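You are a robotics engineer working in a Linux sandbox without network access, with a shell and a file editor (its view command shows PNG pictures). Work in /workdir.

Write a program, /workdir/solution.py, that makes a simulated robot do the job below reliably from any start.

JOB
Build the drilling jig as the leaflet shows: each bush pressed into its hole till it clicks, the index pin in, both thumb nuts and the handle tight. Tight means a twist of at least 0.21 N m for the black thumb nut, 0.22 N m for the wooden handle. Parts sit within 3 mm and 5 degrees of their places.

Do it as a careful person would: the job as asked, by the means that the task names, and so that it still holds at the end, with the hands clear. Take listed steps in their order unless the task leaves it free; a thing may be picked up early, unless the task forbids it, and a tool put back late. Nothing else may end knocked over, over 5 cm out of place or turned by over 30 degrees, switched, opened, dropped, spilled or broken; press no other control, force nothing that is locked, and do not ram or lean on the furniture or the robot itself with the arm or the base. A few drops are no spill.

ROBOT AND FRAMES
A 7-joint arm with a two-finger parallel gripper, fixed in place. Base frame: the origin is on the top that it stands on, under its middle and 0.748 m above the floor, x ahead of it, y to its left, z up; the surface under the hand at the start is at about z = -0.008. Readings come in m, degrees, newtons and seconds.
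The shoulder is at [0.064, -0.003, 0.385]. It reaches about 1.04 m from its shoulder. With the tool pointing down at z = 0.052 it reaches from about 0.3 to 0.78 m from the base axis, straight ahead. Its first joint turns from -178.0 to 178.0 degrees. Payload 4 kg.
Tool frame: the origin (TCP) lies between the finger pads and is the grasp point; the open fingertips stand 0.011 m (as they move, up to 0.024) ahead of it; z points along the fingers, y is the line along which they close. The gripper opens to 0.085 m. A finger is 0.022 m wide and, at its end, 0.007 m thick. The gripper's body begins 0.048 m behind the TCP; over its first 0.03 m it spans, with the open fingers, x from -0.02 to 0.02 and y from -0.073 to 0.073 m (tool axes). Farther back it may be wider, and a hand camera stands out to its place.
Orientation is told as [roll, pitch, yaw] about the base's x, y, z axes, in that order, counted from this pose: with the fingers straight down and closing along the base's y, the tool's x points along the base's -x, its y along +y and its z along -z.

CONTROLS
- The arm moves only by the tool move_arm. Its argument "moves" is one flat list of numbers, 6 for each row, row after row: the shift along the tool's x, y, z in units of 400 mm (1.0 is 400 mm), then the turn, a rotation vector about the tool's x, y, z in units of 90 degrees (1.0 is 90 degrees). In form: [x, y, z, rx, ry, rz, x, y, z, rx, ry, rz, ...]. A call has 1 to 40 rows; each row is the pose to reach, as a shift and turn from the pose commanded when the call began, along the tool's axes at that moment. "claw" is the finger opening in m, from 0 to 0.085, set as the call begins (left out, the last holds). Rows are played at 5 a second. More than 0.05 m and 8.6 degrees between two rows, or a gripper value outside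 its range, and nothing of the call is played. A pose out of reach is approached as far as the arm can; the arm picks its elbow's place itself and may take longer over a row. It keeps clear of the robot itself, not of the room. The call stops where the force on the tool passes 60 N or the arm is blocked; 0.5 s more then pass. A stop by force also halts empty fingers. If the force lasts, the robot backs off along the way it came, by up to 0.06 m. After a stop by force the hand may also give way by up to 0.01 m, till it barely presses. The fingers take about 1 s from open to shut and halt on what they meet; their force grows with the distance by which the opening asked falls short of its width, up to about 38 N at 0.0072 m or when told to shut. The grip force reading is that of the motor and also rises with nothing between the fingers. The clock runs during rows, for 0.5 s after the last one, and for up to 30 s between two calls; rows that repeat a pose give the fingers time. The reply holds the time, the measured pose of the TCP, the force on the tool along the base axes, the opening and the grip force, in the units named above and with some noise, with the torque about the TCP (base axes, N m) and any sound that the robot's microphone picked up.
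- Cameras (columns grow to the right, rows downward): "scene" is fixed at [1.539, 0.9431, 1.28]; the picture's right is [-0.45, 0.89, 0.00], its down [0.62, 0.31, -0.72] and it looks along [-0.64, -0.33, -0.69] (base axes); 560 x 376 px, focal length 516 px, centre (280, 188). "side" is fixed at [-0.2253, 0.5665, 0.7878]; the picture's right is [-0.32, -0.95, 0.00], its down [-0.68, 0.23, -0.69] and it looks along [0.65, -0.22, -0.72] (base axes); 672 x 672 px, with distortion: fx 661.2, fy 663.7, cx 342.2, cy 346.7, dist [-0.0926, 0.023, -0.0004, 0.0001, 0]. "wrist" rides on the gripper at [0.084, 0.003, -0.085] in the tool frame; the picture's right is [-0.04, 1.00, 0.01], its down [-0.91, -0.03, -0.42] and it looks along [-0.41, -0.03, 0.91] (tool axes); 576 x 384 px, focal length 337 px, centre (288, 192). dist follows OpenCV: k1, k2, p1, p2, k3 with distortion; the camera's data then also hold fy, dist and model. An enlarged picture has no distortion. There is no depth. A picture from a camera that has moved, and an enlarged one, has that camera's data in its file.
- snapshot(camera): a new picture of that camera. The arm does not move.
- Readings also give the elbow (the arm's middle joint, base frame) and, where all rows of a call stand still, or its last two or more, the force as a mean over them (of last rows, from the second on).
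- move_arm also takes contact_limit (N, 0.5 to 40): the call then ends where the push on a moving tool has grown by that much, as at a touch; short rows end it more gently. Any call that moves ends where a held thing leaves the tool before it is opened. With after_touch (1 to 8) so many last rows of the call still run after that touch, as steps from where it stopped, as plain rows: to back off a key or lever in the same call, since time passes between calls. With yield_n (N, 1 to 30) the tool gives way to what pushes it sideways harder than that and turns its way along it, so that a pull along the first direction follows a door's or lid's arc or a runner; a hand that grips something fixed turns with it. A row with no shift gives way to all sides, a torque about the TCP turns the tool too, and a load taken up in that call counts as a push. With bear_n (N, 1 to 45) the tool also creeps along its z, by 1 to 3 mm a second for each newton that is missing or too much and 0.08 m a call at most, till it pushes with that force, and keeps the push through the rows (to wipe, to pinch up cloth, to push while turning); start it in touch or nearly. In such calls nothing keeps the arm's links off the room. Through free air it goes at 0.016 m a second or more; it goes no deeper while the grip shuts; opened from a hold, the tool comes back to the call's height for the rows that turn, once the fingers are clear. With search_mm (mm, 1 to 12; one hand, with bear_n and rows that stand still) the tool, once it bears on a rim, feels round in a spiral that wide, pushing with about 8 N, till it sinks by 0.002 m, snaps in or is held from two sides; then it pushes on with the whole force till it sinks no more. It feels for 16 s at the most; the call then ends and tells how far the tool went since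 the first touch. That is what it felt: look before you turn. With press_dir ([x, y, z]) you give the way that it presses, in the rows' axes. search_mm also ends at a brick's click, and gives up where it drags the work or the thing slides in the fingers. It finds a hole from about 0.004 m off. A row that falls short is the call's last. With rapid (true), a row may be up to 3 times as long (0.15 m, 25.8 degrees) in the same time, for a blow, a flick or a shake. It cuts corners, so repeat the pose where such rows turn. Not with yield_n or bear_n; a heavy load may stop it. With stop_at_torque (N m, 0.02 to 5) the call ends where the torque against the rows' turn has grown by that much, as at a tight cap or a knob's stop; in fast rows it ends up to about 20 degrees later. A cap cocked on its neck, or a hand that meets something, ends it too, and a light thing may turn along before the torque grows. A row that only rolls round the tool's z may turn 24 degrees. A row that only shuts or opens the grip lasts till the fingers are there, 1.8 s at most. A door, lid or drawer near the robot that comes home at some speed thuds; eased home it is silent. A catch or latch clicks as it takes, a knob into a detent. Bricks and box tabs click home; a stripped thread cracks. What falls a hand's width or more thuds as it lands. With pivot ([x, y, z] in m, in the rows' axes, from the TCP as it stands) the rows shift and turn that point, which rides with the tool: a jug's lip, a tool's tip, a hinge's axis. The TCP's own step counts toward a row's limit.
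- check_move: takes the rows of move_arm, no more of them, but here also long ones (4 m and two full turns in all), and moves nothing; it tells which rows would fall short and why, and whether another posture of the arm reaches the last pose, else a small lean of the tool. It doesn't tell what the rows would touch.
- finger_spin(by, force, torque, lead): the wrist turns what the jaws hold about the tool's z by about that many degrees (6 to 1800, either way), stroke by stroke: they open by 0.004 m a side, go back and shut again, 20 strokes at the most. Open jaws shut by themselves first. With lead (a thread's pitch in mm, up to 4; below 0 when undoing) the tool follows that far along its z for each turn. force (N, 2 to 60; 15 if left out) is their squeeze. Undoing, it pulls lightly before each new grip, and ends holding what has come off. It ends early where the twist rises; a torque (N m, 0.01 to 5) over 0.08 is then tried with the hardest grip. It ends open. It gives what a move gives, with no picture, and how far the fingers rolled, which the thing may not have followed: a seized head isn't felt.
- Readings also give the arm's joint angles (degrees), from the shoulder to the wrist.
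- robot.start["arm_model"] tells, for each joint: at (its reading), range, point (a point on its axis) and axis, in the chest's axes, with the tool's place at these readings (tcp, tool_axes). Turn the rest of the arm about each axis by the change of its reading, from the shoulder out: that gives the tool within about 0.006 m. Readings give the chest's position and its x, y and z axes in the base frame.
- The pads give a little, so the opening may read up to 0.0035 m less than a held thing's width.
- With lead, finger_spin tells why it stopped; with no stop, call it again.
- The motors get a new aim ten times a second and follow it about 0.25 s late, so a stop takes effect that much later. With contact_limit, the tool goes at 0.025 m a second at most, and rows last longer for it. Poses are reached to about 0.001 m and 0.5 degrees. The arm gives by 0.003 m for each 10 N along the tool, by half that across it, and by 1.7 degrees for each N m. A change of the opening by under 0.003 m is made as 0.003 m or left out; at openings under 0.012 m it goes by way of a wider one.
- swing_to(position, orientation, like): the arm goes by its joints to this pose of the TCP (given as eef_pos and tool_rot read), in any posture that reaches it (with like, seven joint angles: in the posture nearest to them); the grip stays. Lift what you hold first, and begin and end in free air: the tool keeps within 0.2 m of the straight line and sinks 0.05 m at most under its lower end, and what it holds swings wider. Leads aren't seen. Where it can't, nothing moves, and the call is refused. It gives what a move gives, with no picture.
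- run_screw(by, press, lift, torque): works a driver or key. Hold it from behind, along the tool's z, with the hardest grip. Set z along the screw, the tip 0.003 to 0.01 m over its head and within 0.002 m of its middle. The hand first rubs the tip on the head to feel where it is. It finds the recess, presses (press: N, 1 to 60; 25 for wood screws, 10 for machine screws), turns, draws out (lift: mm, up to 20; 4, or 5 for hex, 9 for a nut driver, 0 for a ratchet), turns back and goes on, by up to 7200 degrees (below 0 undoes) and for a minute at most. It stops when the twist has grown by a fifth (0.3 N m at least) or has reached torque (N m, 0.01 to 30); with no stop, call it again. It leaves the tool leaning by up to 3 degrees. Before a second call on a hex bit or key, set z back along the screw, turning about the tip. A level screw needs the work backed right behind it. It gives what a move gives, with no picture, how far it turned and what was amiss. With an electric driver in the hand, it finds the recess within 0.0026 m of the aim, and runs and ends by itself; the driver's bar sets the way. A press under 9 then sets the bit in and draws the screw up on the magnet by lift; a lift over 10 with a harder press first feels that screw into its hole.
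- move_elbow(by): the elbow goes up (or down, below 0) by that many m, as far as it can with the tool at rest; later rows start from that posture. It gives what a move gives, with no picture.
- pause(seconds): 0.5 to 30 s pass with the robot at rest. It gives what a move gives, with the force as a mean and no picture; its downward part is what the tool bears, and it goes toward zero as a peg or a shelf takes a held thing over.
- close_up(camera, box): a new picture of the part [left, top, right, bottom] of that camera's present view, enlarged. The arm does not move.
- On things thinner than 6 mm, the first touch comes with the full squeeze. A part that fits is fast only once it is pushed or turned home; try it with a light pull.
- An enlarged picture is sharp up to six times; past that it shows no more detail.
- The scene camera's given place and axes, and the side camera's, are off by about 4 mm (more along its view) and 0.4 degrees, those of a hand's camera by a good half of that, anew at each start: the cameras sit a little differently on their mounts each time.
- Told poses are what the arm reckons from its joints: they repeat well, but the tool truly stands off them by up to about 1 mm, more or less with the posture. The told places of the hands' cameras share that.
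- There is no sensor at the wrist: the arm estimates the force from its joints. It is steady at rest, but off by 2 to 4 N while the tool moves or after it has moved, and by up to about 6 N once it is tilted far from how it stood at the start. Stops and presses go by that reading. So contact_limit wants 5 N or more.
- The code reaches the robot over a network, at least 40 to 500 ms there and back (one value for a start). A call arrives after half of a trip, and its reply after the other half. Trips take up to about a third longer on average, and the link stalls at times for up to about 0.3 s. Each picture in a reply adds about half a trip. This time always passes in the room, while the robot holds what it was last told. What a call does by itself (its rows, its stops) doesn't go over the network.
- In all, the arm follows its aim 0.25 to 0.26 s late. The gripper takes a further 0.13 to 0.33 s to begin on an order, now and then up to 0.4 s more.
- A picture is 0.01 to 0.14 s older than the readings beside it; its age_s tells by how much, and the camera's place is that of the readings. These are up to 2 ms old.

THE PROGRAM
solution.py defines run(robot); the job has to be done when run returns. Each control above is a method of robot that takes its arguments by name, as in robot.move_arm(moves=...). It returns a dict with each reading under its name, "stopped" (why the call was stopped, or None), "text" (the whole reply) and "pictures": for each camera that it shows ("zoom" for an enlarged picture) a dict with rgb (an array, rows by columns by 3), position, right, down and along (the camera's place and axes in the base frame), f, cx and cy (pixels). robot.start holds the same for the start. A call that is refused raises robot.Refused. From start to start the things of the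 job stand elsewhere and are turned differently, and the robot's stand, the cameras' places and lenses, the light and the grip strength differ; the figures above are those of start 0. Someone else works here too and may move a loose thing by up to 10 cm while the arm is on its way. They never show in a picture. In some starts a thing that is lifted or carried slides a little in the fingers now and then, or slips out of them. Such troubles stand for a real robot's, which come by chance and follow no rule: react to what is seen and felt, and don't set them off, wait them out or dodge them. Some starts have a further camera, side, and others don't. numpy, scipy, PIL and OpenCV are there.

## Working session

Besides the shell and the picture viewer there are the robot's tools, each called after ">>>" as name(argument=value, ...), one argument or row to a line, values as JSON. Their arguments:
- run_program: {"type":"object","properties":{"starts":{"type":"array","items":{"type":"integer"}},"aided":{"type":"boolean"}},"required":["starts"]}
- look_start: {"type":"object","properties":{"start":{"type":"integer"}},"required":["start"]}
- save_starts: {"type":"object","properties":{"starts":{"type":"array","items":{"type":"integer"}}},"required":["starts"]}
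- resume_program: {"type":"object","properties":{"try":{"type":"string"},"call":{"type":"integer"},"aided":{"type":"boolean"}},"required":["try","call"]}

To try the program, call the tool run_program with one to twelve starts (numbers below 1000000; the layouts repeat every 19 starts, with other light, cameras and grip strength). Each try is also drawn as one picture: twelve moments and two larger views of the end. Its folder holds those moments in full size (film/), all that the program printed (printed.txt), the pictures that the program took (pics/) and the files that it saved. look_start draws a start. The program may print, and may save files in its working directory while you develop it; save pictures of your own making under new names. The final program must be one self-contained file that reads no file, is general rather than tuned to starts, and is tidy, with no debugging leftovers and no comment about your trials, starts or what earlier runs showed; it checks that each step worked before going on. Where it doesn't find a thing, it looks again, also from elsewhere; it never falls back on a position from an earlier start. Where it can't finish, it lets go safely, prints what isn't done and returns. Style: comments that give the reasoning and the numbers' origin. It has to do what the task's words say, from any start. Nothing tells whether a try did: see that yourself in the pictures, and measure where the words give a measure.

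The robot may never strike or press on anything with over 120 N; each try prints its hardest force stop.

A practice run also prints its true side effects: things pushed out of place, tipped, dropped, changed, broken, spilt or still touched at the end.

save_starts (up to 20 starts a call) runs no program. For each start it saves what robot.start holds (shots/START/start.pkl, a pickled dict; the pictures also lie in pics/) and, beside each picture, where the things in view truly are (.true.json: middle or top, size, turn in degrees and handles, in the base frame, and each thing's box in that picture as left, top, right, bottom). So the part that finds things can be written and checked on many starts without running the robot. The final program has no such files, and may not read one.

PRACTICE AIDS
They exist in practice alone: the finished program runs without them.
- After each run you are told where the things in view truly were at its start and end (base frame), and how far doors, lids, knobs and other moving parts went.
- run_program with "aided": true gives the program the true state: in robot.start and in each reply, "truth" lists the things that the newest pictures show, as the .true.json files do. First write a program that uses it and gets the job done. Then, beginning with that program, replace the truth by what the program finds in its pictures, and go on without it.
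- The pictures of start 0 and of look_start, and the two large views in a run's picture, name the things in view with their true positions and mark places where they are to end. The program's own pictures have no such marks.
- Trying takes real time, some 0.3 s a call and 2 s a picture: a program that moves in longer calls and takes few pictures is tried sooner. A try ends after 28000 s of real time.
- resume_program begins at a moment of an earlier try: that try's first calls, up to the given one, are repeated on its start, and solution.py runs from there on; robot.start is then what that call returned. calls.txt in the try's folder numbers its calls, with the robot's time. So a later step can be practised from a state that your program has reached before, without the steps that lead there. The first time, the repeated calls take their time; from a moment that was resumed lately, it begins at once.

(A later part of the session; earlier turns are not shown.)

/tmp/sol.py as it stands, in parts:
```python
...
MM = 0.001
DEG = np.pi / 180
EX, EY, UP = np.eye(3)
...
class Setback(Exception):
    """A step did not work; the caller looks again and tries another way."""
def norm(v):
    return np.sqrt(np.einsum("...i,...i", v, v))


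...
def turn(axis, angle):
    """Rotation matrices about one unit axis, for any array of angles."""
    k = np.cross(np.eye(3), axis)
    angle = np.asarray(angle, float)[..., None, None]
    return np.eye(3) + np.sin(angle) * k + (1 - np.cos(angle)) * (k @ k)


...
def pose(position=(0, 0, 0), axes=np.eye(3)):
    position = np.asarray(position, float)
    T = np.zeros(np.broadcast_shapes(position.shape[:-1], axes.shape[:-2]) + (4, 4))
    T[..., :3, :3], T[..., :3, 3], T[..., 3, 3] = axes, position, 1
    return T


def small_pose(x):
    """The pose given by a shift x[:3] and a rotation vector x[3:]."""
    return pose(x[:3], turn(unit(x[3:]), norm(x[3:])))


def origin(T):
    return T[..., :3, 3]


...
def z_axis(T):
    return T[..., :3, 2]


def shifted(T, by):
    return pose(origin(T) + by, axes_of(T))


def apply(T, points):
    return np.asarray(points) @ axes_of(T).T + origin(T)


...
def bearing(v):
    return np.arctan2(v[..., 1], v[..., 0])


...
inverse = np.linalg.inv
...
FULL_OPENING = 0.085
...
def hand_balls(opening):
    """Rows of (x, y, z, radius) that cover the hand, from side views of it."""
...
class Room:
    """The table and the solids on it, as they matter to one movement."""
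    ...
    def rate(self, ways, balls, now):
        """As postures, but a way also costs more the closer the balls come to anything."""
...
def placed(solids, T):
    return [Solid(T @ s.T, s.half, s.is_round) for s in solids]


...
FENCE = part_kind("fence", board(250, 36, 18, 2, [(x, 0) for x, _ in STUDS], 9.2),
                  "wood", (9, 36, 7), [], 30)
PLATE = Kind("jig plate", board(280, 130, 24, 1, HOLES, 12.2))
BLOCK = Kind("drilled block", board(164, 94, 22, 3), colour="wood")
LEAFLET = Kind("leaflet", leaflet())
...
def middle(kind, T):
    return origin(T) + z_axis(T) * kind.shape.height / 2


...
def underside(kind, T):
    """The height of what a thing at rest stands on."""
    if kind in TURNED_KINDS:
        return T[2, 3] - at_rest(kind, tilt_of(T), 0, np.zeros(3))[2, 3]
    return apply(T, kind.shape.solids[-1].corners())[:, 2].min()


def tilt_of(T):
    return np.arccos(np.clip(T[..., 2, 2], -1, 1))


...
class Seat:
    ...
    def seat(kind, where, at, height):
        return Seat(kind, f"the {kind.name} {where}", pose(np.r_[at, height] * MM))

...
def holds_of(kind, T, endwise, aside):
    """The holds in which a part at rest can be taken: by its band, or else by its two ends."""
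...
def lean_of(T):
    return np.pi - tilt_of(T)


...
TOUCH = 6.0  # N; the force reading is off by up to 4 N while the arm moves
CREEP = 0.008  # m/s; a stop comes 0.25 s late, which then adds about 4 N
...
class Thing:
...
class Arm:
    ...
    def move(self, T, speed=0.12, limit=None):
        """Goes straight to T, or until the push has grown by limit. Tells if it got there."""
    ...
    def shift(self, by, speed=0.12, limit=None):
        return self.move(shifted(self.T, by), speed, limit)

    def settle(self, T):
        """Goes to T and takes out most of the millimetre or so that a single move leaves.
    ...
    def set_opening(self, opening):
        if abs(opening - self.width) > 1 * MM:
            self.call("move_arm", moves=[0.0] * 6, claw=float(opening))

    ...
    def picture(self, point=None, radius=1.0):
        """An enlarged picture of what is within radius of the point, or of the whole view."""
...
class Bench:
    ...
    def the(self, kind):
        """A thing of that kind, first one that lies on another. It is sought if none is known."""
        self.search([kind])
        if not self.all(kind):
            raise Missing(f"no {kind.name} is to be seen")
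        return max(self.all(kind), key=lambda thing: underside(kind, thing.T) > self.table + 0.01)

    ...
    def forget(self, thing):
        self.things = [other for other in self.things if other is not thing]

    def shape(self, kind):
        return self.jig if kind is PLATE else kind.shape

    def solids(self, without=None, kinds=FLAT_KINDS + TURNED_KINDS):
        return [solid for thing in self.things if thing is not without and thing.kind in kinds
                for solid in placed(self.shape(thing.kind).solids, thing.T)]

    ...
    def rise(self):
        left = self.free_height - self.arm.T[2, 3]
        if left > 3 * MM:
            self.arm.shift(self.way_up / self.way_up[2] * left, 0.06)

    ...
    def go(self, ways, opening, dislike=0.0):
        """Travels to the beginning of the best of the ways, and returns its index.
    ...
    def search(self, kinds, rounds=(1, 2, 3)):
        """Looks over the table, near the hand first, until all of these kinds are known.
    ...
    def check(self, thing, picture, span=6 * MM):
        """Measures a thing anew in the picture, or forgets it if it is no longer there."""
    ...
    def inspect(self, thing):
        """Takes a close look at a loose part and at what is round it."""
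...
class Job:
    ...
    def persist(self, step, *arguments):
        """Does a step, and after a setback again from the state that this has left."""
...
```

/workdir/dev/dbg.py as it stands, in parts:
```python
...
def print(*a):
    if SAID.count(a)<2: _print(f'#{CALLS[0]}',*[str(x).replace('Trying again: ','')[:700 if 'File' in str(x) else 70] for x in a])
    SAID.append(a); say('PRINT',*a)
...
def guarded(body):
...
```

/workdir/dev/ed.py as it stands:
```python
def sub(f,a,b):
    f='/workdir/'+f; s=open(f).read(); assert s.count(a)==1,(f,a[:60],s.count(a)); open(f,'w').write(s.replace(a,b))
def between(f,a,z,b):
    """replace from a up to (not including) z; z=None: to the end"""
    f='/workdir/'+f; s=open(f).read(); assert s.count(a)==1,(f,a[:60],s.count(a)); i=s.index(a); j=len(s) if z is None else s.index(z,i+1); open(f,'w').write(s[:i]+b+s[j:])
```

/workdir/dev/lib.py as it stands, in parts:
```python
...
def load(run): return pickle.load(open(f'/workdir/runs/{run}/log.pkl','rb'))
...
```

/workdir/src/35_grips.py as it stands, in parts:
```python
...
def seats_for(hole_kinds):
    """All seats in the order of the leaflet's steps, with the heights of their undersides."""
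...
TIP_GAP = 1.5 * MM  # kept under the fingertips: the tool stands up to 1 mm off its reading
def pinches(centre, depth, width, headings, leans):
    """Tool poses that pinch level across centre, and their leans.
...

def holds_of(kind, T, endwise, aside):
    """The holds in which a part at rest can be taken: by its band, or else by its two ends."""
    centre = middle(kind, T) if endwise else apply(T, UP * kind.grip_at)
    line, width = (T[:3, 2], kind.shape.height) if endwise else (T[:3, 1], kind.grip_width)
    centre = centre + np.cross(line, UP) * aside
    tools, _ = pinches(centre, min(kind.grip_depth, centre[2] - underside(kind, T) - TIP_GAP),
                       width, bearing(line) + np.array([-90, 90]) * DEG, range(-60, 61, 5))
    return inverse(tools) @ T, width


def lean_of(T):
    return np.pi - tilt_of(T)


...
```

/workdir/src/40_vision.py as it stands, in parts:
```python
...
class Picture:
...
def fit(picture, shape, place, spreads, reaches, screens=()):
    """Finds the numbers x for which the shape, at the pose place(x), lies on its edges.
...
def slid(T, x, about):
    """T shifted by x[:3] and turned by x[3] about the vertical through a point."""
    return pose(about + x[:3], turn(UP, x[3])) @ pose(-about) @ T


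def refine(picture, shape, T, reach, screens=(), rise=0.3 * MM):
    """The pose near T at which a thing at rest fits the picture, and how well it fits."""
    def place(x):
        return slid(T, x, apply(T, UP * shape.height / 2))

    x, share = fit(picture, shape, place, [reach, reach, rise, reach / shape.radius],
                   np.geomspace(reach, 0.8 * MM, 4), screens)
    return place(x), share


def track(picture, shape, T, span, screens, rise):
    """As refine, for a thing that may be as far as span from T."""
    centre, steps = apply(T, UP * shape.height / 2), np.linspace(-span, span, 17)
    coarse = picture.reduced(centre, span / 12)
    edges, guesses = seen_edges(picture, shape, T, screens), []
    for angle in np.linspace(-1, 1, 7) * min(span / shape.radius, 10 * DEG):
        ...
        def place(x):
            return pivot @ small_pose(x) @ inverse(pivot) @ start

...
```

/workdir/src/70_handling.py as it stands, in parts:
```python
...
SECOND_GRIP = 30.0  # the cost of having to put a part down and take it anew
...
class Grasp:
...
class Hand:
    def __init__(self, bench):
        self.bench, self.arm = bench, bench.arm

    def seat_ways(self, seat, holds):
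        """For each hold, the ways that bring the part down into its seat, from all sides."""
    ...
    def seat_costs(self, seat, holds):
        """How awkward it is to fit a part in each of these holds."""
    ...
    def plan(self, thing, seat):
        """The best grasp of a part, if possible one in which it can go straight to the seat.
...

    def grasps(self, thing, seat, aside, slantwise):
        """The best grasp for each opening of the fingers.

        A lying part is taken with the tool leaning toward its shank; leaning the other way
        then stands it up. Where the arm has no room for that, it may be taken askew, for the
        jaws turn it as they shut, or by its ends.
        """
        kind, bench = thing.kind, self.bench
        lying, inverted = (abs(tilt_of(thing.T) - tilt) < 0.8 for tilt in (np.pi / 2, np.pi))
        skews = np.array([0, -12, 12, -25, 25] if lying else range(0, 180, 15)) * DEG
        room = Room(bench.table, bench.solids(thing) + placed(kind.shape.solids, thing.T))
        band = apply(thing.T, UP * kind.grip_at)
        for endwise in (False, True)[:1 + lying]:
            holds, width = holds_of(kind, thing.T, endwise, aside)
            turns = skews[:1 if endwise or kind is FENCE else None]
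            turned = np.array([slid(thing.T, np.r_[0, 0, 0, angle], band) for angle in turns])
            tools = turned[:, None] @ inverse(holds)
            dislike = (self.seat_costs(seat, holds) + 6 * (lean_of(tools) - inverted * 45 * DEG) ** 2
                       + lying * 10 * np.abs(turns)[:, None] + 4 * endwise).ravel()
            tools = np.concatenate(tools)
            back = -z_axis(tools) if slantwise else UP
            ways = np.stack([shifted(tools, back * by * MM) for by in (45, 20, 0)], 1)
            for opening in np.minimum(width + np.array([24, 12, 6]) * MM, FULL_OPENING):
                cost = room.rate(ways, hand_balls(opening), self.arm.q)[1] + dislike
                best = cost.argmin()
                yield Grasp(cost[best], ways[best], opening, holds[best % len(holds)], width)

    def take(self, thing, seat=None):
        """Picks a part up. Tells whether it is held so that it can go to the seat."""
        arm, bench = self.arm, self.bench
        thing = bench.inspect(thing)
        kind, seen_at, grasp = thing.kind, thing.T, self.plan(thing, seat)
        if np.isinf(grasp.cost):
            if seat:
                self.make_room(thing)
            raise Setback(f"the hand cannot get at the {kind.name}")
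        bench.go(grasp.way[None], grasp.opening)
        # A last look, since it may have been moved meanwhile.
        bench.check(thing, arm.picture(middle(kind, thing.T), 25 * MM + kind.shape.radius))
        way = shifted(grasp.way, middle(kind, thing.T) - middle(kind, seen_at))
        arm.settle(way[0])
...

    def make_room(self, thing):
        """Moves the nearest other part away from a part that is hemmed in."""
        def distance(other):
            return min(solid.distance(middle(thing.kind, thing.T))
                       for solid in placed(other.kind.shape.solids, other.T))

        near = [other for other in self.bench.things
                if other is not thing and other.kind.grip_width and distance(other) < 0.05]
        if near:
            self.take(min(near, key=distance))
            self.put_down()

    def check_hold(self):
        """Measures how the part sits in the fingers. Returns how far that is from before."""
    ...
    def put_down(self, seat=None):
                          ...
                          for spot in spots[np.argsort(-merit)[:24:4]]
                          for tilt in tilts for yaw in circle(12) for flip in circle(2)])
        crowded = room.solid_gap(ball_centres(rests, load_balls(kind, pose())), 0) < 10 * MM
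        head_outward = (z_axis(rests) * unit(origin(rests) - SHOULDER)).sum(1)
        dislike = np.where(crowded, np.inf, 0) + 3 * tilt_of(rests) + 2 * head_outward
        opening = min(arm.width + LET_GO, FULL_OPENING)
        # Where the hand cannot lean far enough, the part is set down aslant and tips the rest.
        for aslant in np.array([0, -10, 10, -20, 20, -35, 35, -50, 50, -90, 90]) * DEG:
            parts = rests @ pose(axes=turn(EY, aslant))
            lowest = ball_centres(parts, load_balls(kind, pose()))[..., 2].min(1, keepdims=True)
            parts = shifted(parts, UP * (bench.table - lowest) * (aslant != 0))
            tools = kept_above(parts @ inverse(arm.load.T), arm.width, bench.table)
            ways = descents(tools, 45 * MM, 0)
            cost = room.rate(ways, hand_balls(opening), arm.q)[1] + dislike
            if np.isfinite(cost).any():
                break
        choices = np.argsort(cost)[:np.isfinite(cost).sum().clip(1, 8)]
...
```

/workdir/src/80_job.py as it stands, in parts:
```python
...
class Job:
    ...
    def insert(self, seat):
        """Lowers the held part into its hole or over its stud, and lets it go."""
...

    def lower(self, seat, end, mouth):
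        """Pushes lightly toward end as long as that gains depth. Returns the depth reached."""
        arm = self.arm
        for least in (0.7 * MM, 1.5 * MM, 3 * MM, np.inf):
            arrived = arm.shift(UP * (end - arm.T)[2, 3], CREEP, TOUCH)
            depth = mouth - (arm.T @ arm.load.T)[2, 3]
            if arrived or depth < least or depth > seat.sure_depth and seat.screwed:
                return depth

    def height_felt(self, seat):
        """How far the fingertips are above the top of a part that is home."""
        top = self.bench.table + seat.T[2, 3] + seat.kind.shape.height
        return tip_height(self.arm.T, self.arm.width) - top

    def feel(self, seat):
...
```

```bash
cd /workdir && python - <<'E'
import sys; sys.path.insert(0,'dev')
from ed import *
between('src/80_job.py','    def lower(self','    def height_felt','''    def lower(self, seat, end, mouth):
        """Pushes toward end as long as that gains depth, and returns the depth reached.

        After the first touch it pushes twice as hard, so that a chamfer can shift the arm.
        """
        arm, depth = self.arm, -np.inf
        for limit in [TOUCH] + [2 * TOUCH] * 4:
            arrived = arm.shift(UP * (end - arm.T)[2, 3], CREEP, limit)
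            before, depth = depth, mouth - (arm.T @ arm.load.T)[2, 3]
            if arrived or depth < before + 0.15 * MM or depth > seat.sure_depth and seat.screwed:
                break
        return depth

''')
between('src/70_handling.py','    def grasps(self','    def make_room','''    def grasps(self, thing, seat, aside, slantwise):
        """The best grasp for each opening of the fingers.

        A lying part is taken with the tool leaning toward its shank; leaning the other way
        then stands it up. Where the arm has no room for that, it is taken askew or by its
        ends, to be laid down better.
        """
        kind, bench = thing.kind, self.bench
        lying, inverted = (abs(tilt_of(thing.T) - tilt) < 0.8 for tilt in (np.pi / 2, np.pi))
        skews = np.array([0, -12, 12, -25, 25] if lying else range(0, 180, 15)) * DEG
        room = Room(bench.table, bench.solids(thing) + placed(kind.shape.solids, thing.T))
        band = apply(thing.T, UP * kind.grip_at)
        for endwise in (False, True)[:1 + lying]:
            holds, width = holds_of(kind, thing.T, endwise, aside)
            turns = skews[:1 if endwise or kind is FENCE else None, None]
            turned = np.array([slid(thing.T, np.r_[0, 0, 0, angle], band) for angle in turns])
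            tools = np.concatenate(turned[:, None] @ inverse(holds))
            dislike = np.where(lying & (turns != 0), SECOND_GRIP + 10 * np.abs(turns),
                               self.seat_costs(seat, holds)).ravel()
            dislike += 6 * (lean_of(tools) - inverted * 45 * DEG) ** 2 + 4 * endwise
            for failed in self.failed_grasps:
                dislike += 8 * (np.abs(tools - failed).max((1, 2)) < 0.2)
            holds = inverse(tools) @ thing.T if lying else np.tile(holds, (len(turns), 1, 1))
            back = -z_axis(tools) if slantwise else UP
            ways = np.stack([shifted(tools, back * by * MM) for by in (45, 20, 0)], 1)
            for opening in np.minimum(width + np.array([24, 12, 6]) * MM, FULL_OPENING):
                cost = room.rate(ways, hand_balls(opening), self.arm.q)[1] + dislike
                best = cost.argmin()
                yield Grasp(cost[best], ways[best], opening, holds[best], width)

    def take(self, thing, seat=None):
        """Picks a part up. Tells whether it is held so that it can go to the seat."""
        arm, bench = self.arm, self.bench
        thing = bench.inspect(thing)
        kind, seen_at, grasp = thing.kind, thing.T, self.plan(thing, seat)
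        if np.isinf(grasp.cost):
            if seat:
                self.make_room(thing)
            raise Setback(f"the hand cannot get at the {kind.name}")
        self.failed_grasps.append(grasp.way[-1])  # until it has worked
        bench.go(grasp.way[None], grasp.opening)
        # A last look, since it may have been moved meanwhile.
        bench.check(thing, arm.picture(middle(kind, thing.T), 25 * MM + kind.shape.radius))
        way = shifted(grasp.way, middle(kind, thing.T) - middle(kind, seen_at))
        arm.settle(way[0])
        if not arm.move(way[-1], 0.02, TOUCH) and norm(origin(arm.T - way[-1])) > 2 * MM:
            raise Setback(f"the hand met something on its way down to the {kind.name}")
        arm.set_opening(0)
        wider = arm.width - grasp.width  # the pads give up to 3.5 mm; a part askew is wider
        if not -4 * MM < wider < 10 * MM:
            arm.set_opening(grasp.opening)
            raise Setback(f"the fingers did not get hold of the {kind.name}")
        self.failed_grasps = []
        arm.load = Thing(kind, inverse(arm.T) @ way[-1] @ grasp.hold)
        arm.load.T[1, 3] = grasp.hold[1, 3]  # the jaws have centred it
        bench.forget(thing)
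        bench.rise()
        return grasp.cost < SECOND_GRIP and wider < 1.5 * MM

''')
sub('src/70_handling.py','''        self.bench, self.arm = bench, bench.arm
''','''        self.bench, self.arm = bench, bench.arm
        self.failed_grasps = []  # tool poses to shun, so that the next try differs
''')
E
python dev/ev_plan.py
```

```text
0 [6s] go12/35/o12 go11/45 go11/45 si30/0@0.63 si11/45 si12/40 si31/0@0.60 in6/25 fe5/5/o6 sp3/0 sp3/0 th1/5 th1/5 ha31/5@0.36
1 [5s] go13/35/o6 go11/40 go11/40 si11/45 si31/15@0.25 si11/45 si31/15@0.30 in3/5 fe3/5 sp3/0 sp3/0 th1/5 th1/5 ha7/40
2 [5s] go31/5@0.34 go11/45 go11/45 si30/0@0.63 si12/35 si11/45 si12/55 in4/5 fe3/5 sp3/0 sp3/0 th2/15 th1/5 ha7/40
3 [4s] go11/45 go12/35 go11/35 si11/40 si12/35 si11/45 si12/35 in3/5 fe5/5/o6 sp3/0 sp5/15 th1/5 th5/25 ha31/15@0.30
4 [5s] go36/25/E@0.84 go12/50 go11/35 si31/0@0.72 si36/25/E@0.85 si12/35/o12 si11/45 in3/5 fe4/10/o12 sp4/10 sp3/10 th1/0 th1/5 ha7/40
5 [5s] go11/45 go14/35/o6 go11/45 si32/20@0.23 si11/45 si12/45 si12/50 in3/5 fe3/5 sp3/0 sp3/0 th1/5 th1/5 ha30/0@0.62
6 [5s] go11/45 go11/45 go11/40 si11/45 si11/45 si11/45 si31/10@0.31 in6/25 fe4/5/o12 sp4/10 sp3/0 th1/5 th1/5 ha6/40
7 [5s] go11/45 go32/20@0.26 go11/45 si11/45 si12/35 si11/45 si12/35 in3/5 fe4/5/o12 sp3/0 sp5/20 th1/5 th1/0 ha30/0@0.62
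8 [5s] go11/45 go14/35/o12 go11/45 si12/45 si31/0@0.57 si11/45 si11/45 in3/5 fe3/10 sp6/30 sp3/0 th1/0 th1/5 ha32/25@0.79
9 [5s] go11/45 go30/0@0.42 go31/10@0.31 si12/45 si12/50 si12/40/o12 si13/55 in3/5 fe3/5 sp3/0 sp3/0 th1/5 th1/10 ha30/5@0.70
10 [6s] go12/40 go12/40/o12 go11/45 si12/40/o12 si11/45 si11/40 si38/35/E@0.09 in3/5 fe3/5 sp3/0 sp3/0 th1/5 th1/5 ha7/30
11 [5s] go11/45 go31/15@0.27 go37/35/E@0.16 si36/20/E@0.19 si37/20/E@0.18 si12/45/o12 si12/50 in4/5 fe3/5 sp3/0 sp3/0 th1/0 th2/10 ha7/35
12 [5s] go31/20@0.25 go12/40 go12/45/o12 si31/20@0.23 si11/45 si12/40/o12 si11/45 in3/5 fe3/5 sp3/0 sp9/40 th1/0 th1/5 ha6/40
13 [5s] go11/45 go11/40 go11/45 si11/45 si12/45/o12 si11/35 si11/45 in3/5 fe5/10/o12 sp3/0 sp4/15 th1/5 th1/5 ha7/40
14 [4s] go30/0@0.70 go31/0/o12@0.64 go31/0@0.57 si31/10@0.74 si32/5/o6@0.58 si30/5@0.69 si11/45 in3/5 fe3/5 sp3/0 sp4/15 th1/0 th1/5 ha7/40
15 [5s] go35/35@0.16 go31/0@0.39 go13/35 si37/30/E@0.14 si31/0@0.37 si30/0@0.42 si32/25@0.22 in4/10 fe3/5 sp3/5 sp3/0 th1/5 th1/5 ha7/40
16 [5s] go11/45 go31/0/o12@0.41 go32/20@0.24 si12/50 si31/0@0.51 si12/40/o12 si11/35 in4/5 fe3/5 sp3/0 sp3/0 th1/5 th4/25 ha31/0@0.67
17 [5s] go30/5@0.36 go11/50 go12/40/o12 si12/45/o12 si12/55 si11/45 si11/40 in3/5 fe4/5/o12 sp4/15 sp3/0 th1/5 th1/5 ha31/0@0.71
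18 [5s] go33/0/o6@0.45 go30/0@0.61 go31/15@0.28 si11/45 si11/40 si30/0@0.55 si11/45 in3/5 fe3/5 sp3/0 sp3/10 th1/0 th1/10 ha6/40
```

```bash
cd /workdir && for r in runs/01[1-4]*; do [ -f $r/log.txt ] && awk -v r=$r '/move_arm \{.contact/ && !/left the tool/ {last=$0} /= (True|False)/{tk=$1; pos=last} /left the tool|slipped/ && !/!!/ {sub(/.*6.0\}/,"",pos); sub(/F.*/,"",pos); print substr(r,6), "picked",tk, pos, "|", $0}' $r/log.txt; done | sed -e 's/  */ /g' -e 's/the held thing.*measured o//' -e 's/F \[.*w / w /' | cut -c1-170; grep -h ROUTE runs/014*/log.txt | awk '{print $6}' | sort -n | uniq -c | tr '\n' ';'; echo; grep -h ROUTE runs/014*/log.txt | awk '{print $8}' | sort -n | uniq -c | tr '\n' ';'; grep -c "plan.*w28" runs/014*/log.txt | tr '\n' ' '
```

```text
012_start1 picked 713.7 [643.4 3.9 21. ] | 718.4 #449 . swing_to {} [634.4 -12.3 181.8]  w 0.0  {'heard': 'thud'}
012_start1 picked 713.7 [643.4 3.9 21. ] | 718.4 #449 PRINT Trying again: the gold bush slipped out of the fingers.
012_start1 picked 1469.0 [632.1 -10.7 19.9] | 1474.6 #904 . swing_to {} [607.9 88.3 145. ]  w 0.0  {'heard': 'thud'}
012_start1 picked 1469.0 [632.1 -10.7 19.9] | 1474.6 #904 PRINT Trying again: the silver bush slipped out of the fingers.
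013_start0 picked 635.6 [695. 138.8 18.3] | 645.9 #423 . swing_to {} [652.1 139.5 62.6]  w 0.0  
013_start0 picked 635.6 [695. 138.8 18.3] | 645.9 #423 PRINT Trying again: the silver bush slipped out of the fingers.
013_start1 picked 502.7 [298.8 6.5 21.1] | 505.2 #278 . swing_to {} [299.3 5.4 122.5]  w 0.0  
013_start1 picked 502.7 [298.8 6.5 21.1] | 505.2 #278 PRINT Trying again: the silver bush slipped out of the fingers.
013_start1 picked 586.4 [648.3 3.9 20.4] | 660.3 #365 . move_arm {} [ 487. -191.3 65.7]  w 4: the held thing left the tool; the commanded pose is 
013_start1 picked 586.4 [648.3 3.9 20.4] | 660.3 #365 PRINT Trying again: the silver bush slipped out of the fingers.
014_start1 picked 374.4 [321.9 131.6 21.9] | 420.7 #226 . move_arm {} [637.5 89.2 66.2]  w 4: the held thing left the tool; the commanded pose is 
014_start1 picked 374.4 [321.9 131.6 21.9] | 420.7 #226 PRINT Trying again: the silver bush slipped out of the fingers.
014_start11 picked 970.5 [ 356.6 -652.1 23.4] | 972.5 #632 . swing_to {} [ 355.4 -651.9 108.1]  w 0.0  
014_start11 picked 970.5 [ 356.6 -652.1 23.4] | 972.5 #632 PRINT Trying again: the spacer slipped out of the fingers.
014_start2 picked 194.3 [ -97.1 -448.8 23.3] | 197.2 #105 . swing_to {} [ -96.5 -448.5 148.7]  w 0.0  {'heard': 'thud'}
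014_start2 picked 194.3 [ -97.1 -448.8 23.3] | 197.2 #105 PRINT Trying again: the gold bush slipped out of the fingers.
014_start5 picked 206.1 [172.4 -32.2 19.9] | 285.8 #153 . move_arm {} [ 324.7 -253.7 64.7]  w 4: the held thing left the tool; the commanded pose is 
014_start5 picked 206.1 [172.4 -32.2 19.9] | 285.8 #153 PRINT Trying again: the gold bush slipped out of the fingers.
014_start7 picked 204.9 [ 431.8 -147.5 21.4] | 206.9 #123 . swing_to {} [ 431.7 -147. 106.7]  w 0.0  
014_start7 picked 204.9 [ 431.8 -147.5 21.4] | 206.9 #123 PRINT Trying again: the gold bush slipped out of the fingers.
014_start7 picked 543.5 [294.4 37.5 23.3] | 547.7 #329 . swing_to {} [316. 63.1 135. ]  w 0.0  {'heard': 'thud'}
014_start7 picked 543.5 [294.4 37.5 23.3] | 547.7 #329 PRINT Trying again: the gold bush slipped out of the fingers.
014_start7 picked 543.5 [294.4 37.5 23.3] | 606.9 #364 . move_arm {} [318.1 57. 66.6]  w 4: the held thing left the tool; the commanded pose is 
014_start7 picked 543.5 [294.4 37.5 23.3] | 606.9 #364 PRINT Trying again: the gold bush slipped out of the fingers.
014_start7 picked 915.0 [ 215.1 -243.9 21.2] | 923.0 #564 . swing_to {} [ 405.4 -260.1 140.1]  w 0.0  {'heard': 'thud'}
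014_start7 picked 915.0 [ 215.1 -243.9 21.2] | 923.0 #564 PRINT Trying again: the silver bush slipped out of the fingers.
      2 0.07;      2 0.08;      4 0.09;      5 0.1;     21 0.11;     35 0.12;     17 0.13;     14 0.14;     11 0.15;     12 0.16;      3 0.17;      2 0.18;      1 0.2;      4 0.21;     38 0.22;      6 0.23;      1 0.24;      6 0.25;      1 0.27;      2 0.28;      1 0.29;      2 0.31;      1 0.32;      1 0.35;      1 0.39;      1 0.48;
     25 0.0;     39 0.01;     21 0.02;     22 0.03;     22 0.04;      9 0.05;     13 0.06;      9 0.07;      4 0.08;      1 0.09;      5 0.1;      3 0.11;      4 0.12;      2 0.13;      2 0.14;      2 0.15;      1 0.16;      1 0.17;      2 0.18;      4 0.2;      1 0.21;      1 0.28;      1 0.31;runs/014_start1/log.txt:0 runs/014_start11/log.txt:3 runs/014_start12/log.txt:0 runs/014_start14/log.txt:0 runs/014_start2/log.txt:0 runs/014_start3/log.txt:0 runs/014_start4/log.txt:1 runs/014_start5/log.txt:0 runs/014_start6/log.txt:0 runs/014_start7/log.txt:0 
```

```bash
cd /workdir && python - <<'E'
import sys; sys.path.insert(0,'dev')
from ed import *
sub('src/40_vision.py','''                   np.geomspace(reach, 0.8 * MM, 4), screens)
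    return place(x), share

''','''                   np.geomspace(reach, 0.8 * MM, 4), screens)
    if shape is FENCE.shape and share < 0.85:  # once dropped, it may lie aslant on other things
        more, better = fit(picture, shape, lambda more: place(x) @ small_pose(more),
                           [0.01, 0.01, 0.03, 0.3, 0.2, 0.05], np.geomspace(14, 0.8, 8) * MM)
        if better > share + 0.15:
            return place(x) @ small_pose(more), better
    return place(x), share

''')
between('src/35_grips.py','def holds_of','def lean_of','''def holds_of(kind, T, across, aside):
    """The holds in which a part at rest can be taken across its y (by its band) or its z."""
    band, width = (kind.grip_at, kind.grip_width) if across == 1 else kind.shape.height / np.r_[2, 1]
    centre = apply(T, UP * band) + np.cross(T[:3, across], UP) * aside
    depth = min(kind.grip_depth, centre[2] - underside(kind, T) - TIP_GAP)
    headings = bearing(T[:3, across]) + np.array([-90, 90]) * DEG
    return inverse(pinches(centre, depth, width, headings, range(-60, 61, 5))[0]) @ T, width


''')
sub('src/70_handling.py','''        for endwise in (False, True)[:1 + lying]:
            holds, width = holds_of(kind, thing.T, endwise, aside)
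''','''        for across in (k for k in (1, 2) if abs(thing.T[2, k]) < 0.75):
            (holds, width), endwise = holds_of(kind, thing.T, across, aside), across == 2
''')
sub('src/70_handling.py','pose(axes=turn(EY, aslant))','pose(axes=turn(EX if kind is FENCE else EY, aslant))')
E
cat > dev/t_fence.py <<'E'

def fence_test(robot):
    job=Job(robot); b=job.bench; arm=job.arm; hand=job.hand
    job.persist(b.calibrate); b.search([LEAFLET,PLATE]); job.persist(b.feel_table)
    job.seats=seats_for(job.persist(b.read_leaflet)); b.search([s.kind for s in job.seats]+[BLOCK],rounds=[0])
    seat=job.seats[8]
    try:
        for name,X in (('across edge',pose((.02,-.1,.06),turn(UP,1.3))),('on studs',pose((.03,.02,.085),turn(UP,.25))),('on plate',pose((.0,-.02,.075),turn(UP,.1))),('side',None)):
            job.persist(job.fetch,seat); hand.check_hold()
            if X is None:
                P=[pose(START[0]*[1,1,0]+UP*(b.table+.022),turn(UP,START[1]+f)@turn(EX,s*1.25)) for s in(-1,1) for f in(0,np.pi)]
                P=[shifted(p,UP*h) for h in (0,.01,.02,.03,.05) for p in P]
            else: P=[b.the(PLATE).T@X@pose(axes=turn(UP,f)) for f in (0,np.pi)]
            try:
                b.go((np.array(P)@inverse(arm.load.T))[:,None],.06,np.arange(len(P))*2.); arm.load=None; arm.set_opening(.06); b.free_height+=.05; print('dropped',name)
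            except Setback as e: print('skip',name,e)
        job.persist(job.assemble,seat)
    except (Setback,Missing) as e: print('gave up',e)
    print('done',seat.done)
START=[]
_tk=Hand.take
def _take(self,thing,seat=None):
    if not START: START[:]=[origin(thing.T).copy(),bearing(thing.T[:,0])]
    return _tk(self,thing,seat)
Hand.take=_take
run=guarded(fence_test)
E
dev/build.sh dev/dbg.py dev/t_job.py dev/t_fence.py; python dev/ev_plan.py 4 11
```

```text
4 [5s] go36/25/E@0.84 go12/50 go11/35 si31/0@0.72 si36/25/E@0.85 si12/35/o12 si11/45 in3/5 fe4/10/o12 sp4/10 sp3/10 th1/0 th1/5 ha7/40
11 [5s] go11/45 go31/15@0.27 go37/35/E@0.16 si36/20/E@0.19 si37/20/E@0.18 si12/45/o12 si12/50 in4/5 fe3/5 sp3/0 sp3/0 th1/0 th2/10 ha7/35
```

>>> run_program(
  starts=[1,8,9,16],
  aided=true,
)

```text
start 1: the program ran to its end; ended at 570 s after 269 calls; force stops 0; side effects: none; picture: runs/016_start1/film.png
truly, at the start (base frame, m): jig plate middle [0.534, 0.14, 0.025], turned 40.0 degrees; red index pin middle [0.483, -0.107, 0.014], turned -146.0 degrees; beech fence middle [0.521, 0.287, 0.003], turned 46.0 degrees; aluminium spacer middle [0.656, 0.317, -0.002], turned 129.0 degrees; aluminium spacer middle [0.679, 0.139, -0.002], turned -8.0 degrees; gold drill bush middle [0.368, 0.013, 0.003], turned -138.0 degrees; gold drill bush middle [0.345, 0.052, 0.003], turned 169.0 degrees; silver drill bush middle [0.293, 0.026, 0.003], turned 118.0 degrees; silver drill bush middle [0.255, -0.131, 0.003], turned -28.0 degrees; silver drill bush middle [0.468, -0.193, 0.003], turned -173.0 degrees; silver drill bush middle [0.324, 0.127, 0.003], turned -55.0 degrees; gold drill bush middle [0.53, -0.126, 0.003], turned -161.0 degrees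; black thumb nut middle [0.739, 0.28, 0.003], turned 24.0 degrees; black thumb nut middle [0.661, 0.37, 0.003], turned 109.0 degrees; wooden handle middle [0.784, 0.11, 0.012], turned -37.0 degrees; leaflet middle [0.277, 0.292, 0.127], turned 43.0 degrees
truly, at the end (base frame, m): jig plate middle [0.533, 0.14, 0.025], turned 40.0 degrees; red index pin middle [0.483, -0.107, 0.014], turned -146.0 degrees; beech fence middle [0.566, 0.162, 0.036], turned 53.0 degrees; aluminium spacer middle [0.656, 0.317, -0.002], turned 129.0 degrees; aluminium spacer middle [0.679, 0.139, -0.002], turned -8.0 degrees; gold drill bush middle [0.368, 0.013, 0.003], turned -138.0 degrees; gold drill bush middle [0.345, 0.052, 0.003], turned 169.0 degrees; silver drill bush middle [0.293, 0.026, 0.003], turned 118.0 degrees; silver drill bush middle [0.255, -0.131, 0.003], turned -28.0 degrees; silver drill bush middle [0.468, -0.193, 0.003], turned -173.0 degrees; silver drill bush middle [0.324, 0.127, 0.003], turned -55.0 degrees; gold drill bush middle [0.53, -0.126, 0.003], turned -161.0 degrees; black thumb nut middle [0.739, 0.28, 0.003], turned 24.0 degrees; black thumb nut middle [0.661, 0.37, 0.003], turned 109.0 degrees; wooden handle middle [0.784, 0.11, 0.012], turned -37.0 degrees
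#63 dropped across edge
#86 dropped on studs
#115 the fence is not where it was.
#145 the fingers did not get hold of the fence.
#159 the fence is not where it was.
#261 gave up the fence is not where it was
#261 done False
#261 real 444 cpu 140 pics 121

start 8: the program ran to its end; ended at 231 s after 122 calls; force stops 0; side effects: jg fence is still touched; picture: runs/016_start8/film.png
truly, at the start (base frame, m): jig plate middle [0.595, 0.111, 0.026], turned -58.0 degrees; red index pin middle [0.674, -0.055, 0.015], turned 145.0 degrees; beech fence middle [0.346, 0.034, 0.004], turned 43.0 degrees; aluminium spacer middle [0.918, 0.148, -0.001], turned -101.0 degrees; aluminium spacer middle [0.606, 0.3, -0.001], turned -99.0 degrees; gold drill bush middle [0.511, -0.094, 0.004], turned 111.0 degrees; gold drill bush middle [0.442, 0.05, 0.004], turned -25.0 degrees; silver drill bush middle [0.276, -0.173, 0.004], turned 86.0 degrees; silver drill bush middle [0.637, -0.084, 0.004], turned -139.0 degrees; silver drill bush middle [0.328, -0.199, 0.004], turned 142.0 degrees; silver drill bush middle [0.555, -0.024, 0.004], turned 57.0 degrees; gold drill bush middle [0.462, -0.168, 0.004], turned -158.0 degrees; black thumb nut middle [0.707, 0.245, 0.004], turned -47.0 degrees; black thumb nut middle [0.745, 0.305, 0.004], turned 22.0 degrees; wooden handle middle [0.767, 0.407, 0.012], turned -124.0 degrees; drilled block middle [0.41, -0.079, 0.006], turned 64.0 degrees
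truly, at the end (base frame, m): jig plate middle [0.595, 0.111, 0.026], turned -58.0 degrees; red index pin middle [0.674, -0.055, 0.015], turned 145.0 degrees; beech fence middle [0.629, 0.096, 0.1], turned -43.0 degrees; aluminium spacer middle [0.918, 0.148, -0.001], turned -101.0 degrees; aluminium spacer middle [0.606, 0.3, -0.001], turned -99.0 degrees; gold drill bush middle [0.511, -0.094, 0.004], turned 111.0 degrees; gold drill bush middle [0.442, 0.05, 0.004], turned -25.0 degrees; silver drill bush middle [0.276, -0.173, 0.004], turned 86.0 degrees; silver drill bush middle [0.637, -0.084, 0.004], turned -139.0 degrees; silver drill bush middle [0.328, -0.199, 0.004], turned 142.0 degrees; silver drill bush middle [0.555, -0.024, 0.004], turned 57.0 degrees; gold drill bush middle [0.462, -0.168, 0.004], turned -158.0 degrees; black thumb nut middle [0.707, 0.245, 0.004], turned -47.0 degrees; black thumb nut middle [0.745, 0.305, 0.004], turned 22.0 degrees; wooden handle middle [0.767, 0.407, 0.012], turned -124.0 degrees; drilled block middle [0.41, -0.079, 0.006], turned 64.0 degrees
#52 the fence is not where it was.
#74 dropped across edge
#99 dropped on studs
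#122 the arm cannot get there.
#122 the arm cannot get there.
#122 gave up the arm cannot get there
#122 done False
#122 real 185 cpu 50 pics 45

start 9: the program ran to its end; ended at 1670 s after 788 calls; force stops 0; side effects: jg fence on the floor; picture: runs/016_start9/film.png
truly, at the start (base frame, m): jig plate middle [0.639, 0.067, 0.024], turned 161.0 degrees; red index pin middle [0.506, -0.087, 0.013], turned 40.0 degrees; beech fence middle [0.505, 0.325, 0.002], turned 45.0 degrees; aluminium spacer middle [0.636, 0.36, -0.003], turned 146.0 degrees; aluminium spacer middle [0.616, 0.312, -0.003], turned 156.0 degrees; gold drill bush middle [0.393, 0.158, 0.002], turned -28.0 degrees; gold drill bush middle [0.368, -0.259, 0.002], turned -35.0 degrees; silver drill bush middle [0.249, -0.113, 0.002], turned -98.0 degrees; silver drill bush middle [0.36, 0.109, 0.002], turned 75.0 degrees; silver drill bush middle [0.474, 0.218, 0.002], turned -64.0 degrees; silver drill bush middle [0.332, 0.042, 0.002], turned -40.0 degrees; gold drill bush middle [0.325, 0.14, 0.002], turned 8.0 degrees; black thumb nut middle [0.76, 0.257, 0.002], turned -57.0 degrees; black thumb nut middle [0.791, 0.214, 0.002], turned -129.0 degrees; wooden handle middle [0.705, 0.324, 0.011], turned 174.0 degrees; drilled block middle [0.389, -0.067, 0.004], turned 36.0 degrees
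truly, at the end (base frame, m): jig plate middle [0.639, 0.067, 0.024], turned 161.0 degrees; red index pin middle [0.506, -0.087, 0.013], turned 40.0 degrees; beech fence middle [-0.126, -0.368, -0.738], turned 126.0 degrees; aluminium spacer middle [0.636, 0.36, -0.003], turned 146.0 degrees; aluminium spacer middle [0.616, 0.312, -0.003], turned 156.0 degrees; gold drill bush middle [0.393, 0.158, 0.002], turned -28.0 degrees; gold drill bush middle [0.368, -0.259, 0.002], turned -35.0 degrees; silver drill bush middle [0.249, -0.113, 0.002], turned -98.0 degrees; silver drill bush middle [0.36, 0.109, 0.002], turned 75.0 degrees; silver drill bush middle [0.474, 0.218, 0.002], turned -64.0 degrees; silver drill bush middle [0.332, 0.042, 0.002], turned -40.0 degrees; gold drill bush middle [0.325, 0.14, 0.002], turned 8.0 degrees; black thumb nut middle [0.76, 0.257, 0.002], turned -57.0 degrees; black thumb nut middle [0.791, 0.214, 0.002], turned -129.0 degrees; wooden handle middle [0.706, 0.331, 0.011], turned 116.0 degrees; blue insert box middle [-0.421, -0.569, 0.023], turned 42.0 degrees
#23 the leaflet is not where it was.
#109 the hand cannot get at the fence.
#112 the hand cannot get at the fence.
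#119 the fence is not where it was.
#142 dropped across edge
#197 the fence is not where it was.
#421 dropped on studs
#784 gave up the fence is not where it was
#784 done False
#784 real 1176 cpu 317 pics 324

start 16: the program ran to its end; ended at 420 s after 244 calls; force stops 0; side effects: none; picture: runs/016_start16/film.png
truly, at the start (base frame, m): jig plate middle [0.06, -0.567, 0.025], turned 41.0 degrees; red index pin middle [-0.153, -0.383, 0.014], turned 112.0 degrees; beech fence middle [0.19, -0.383, 0.003], turned -40.0 degrees; aluminium spacer middle [0.282, -0.545, -0.002], turned 67.0 degrees; aluminium spacer middle [0.296, -0.397, -0.002], turned 126.0 degrees; gold drill bush middle [0.07, -0.222, 0.003], turned 21.0 degrees; gold drill bush middle [0.023, -0.391, 0.003], turned -124.0 degrees; silver drill bush middle [-0.18, -0.209, 0.003], turned 164.0 degrees; silver drill bush middle [-0.087, -0.499, 0.003], turned 117.0 degrees; silver drill bush middle [0.013, -0.261, 0.003], turned 118.0 degrees; silver drill bush middle [-0.018, -0.442, 0.003], turned 69.0 degrees; gold drill bush middle [-0.016, -0.211, 0.003], turned -77.0 degrees; black thumb nut middle [0.362, -0.484, 0.003], turned -87.0 degrees; black thumb nut middle [0.413, -0.77, 0.003], turned 52.0 degrees; wooden handle middle [0.408, -0.582, 0.012], turned 56.0 degrees; leaflet middle [0.332, -0.227, 0.126], turned -40.0 degrees
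truly, at the end (base frame, m): jig plate middle [0.06, -0.567, 0.025], turned 41.0 degrees; red index pin middle [-0.153, -0.383, 0.014], turned 112.0 degrees; beech fence middle [0.037, -0.54, 0.027], turned 41.0 degrees; aluminium spacer middle [0.282, -0.545, -0.002], turned 67.0 degrees; aluminium spacer middle [0.296, -0.397, -0.002], turned 126.0 degrees; gold drill bush middle [0.07, -0.222, 0.003], turned 21.0 degrees; gold drill bush middle [0.023, -0.391, 0.003], turned -124.0 degrees; silver drill bush middle [-0.18, -0.209, 0.003], turned 164.0 degrees; silver drill bush middle [-0.087, -0.499, 0.003], turned 117.0 degrees; silver drill bush middle [0.013, -0.261, 0.003], turned 118.0 degrees; silver drill bush middle [-0.018, -0.442, 0.003], turned 69.0 degrees; gold drill bush middle [-0.016, -0.211, 0.003], turned -77.0 degrees; black thumb nut middle [0.362, -0.484, 0.003], turned -87.0 degrees; black thumb nut middle [0.413, -0.77, 0.003], turned 52.0 degrees; wooden handle middle [0.408, -0.582, 0.012], turned 56.0 degrees; drilled block middle [-0.066, -0.311, 0.005], turned -40.0 degrees
#87 dropped across edge
#116 dropped on studs
#163 dropped on plate
#202 skip side the arm cannot get there
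#240 done True
#240 real 309 cpu 63 pics 65
```

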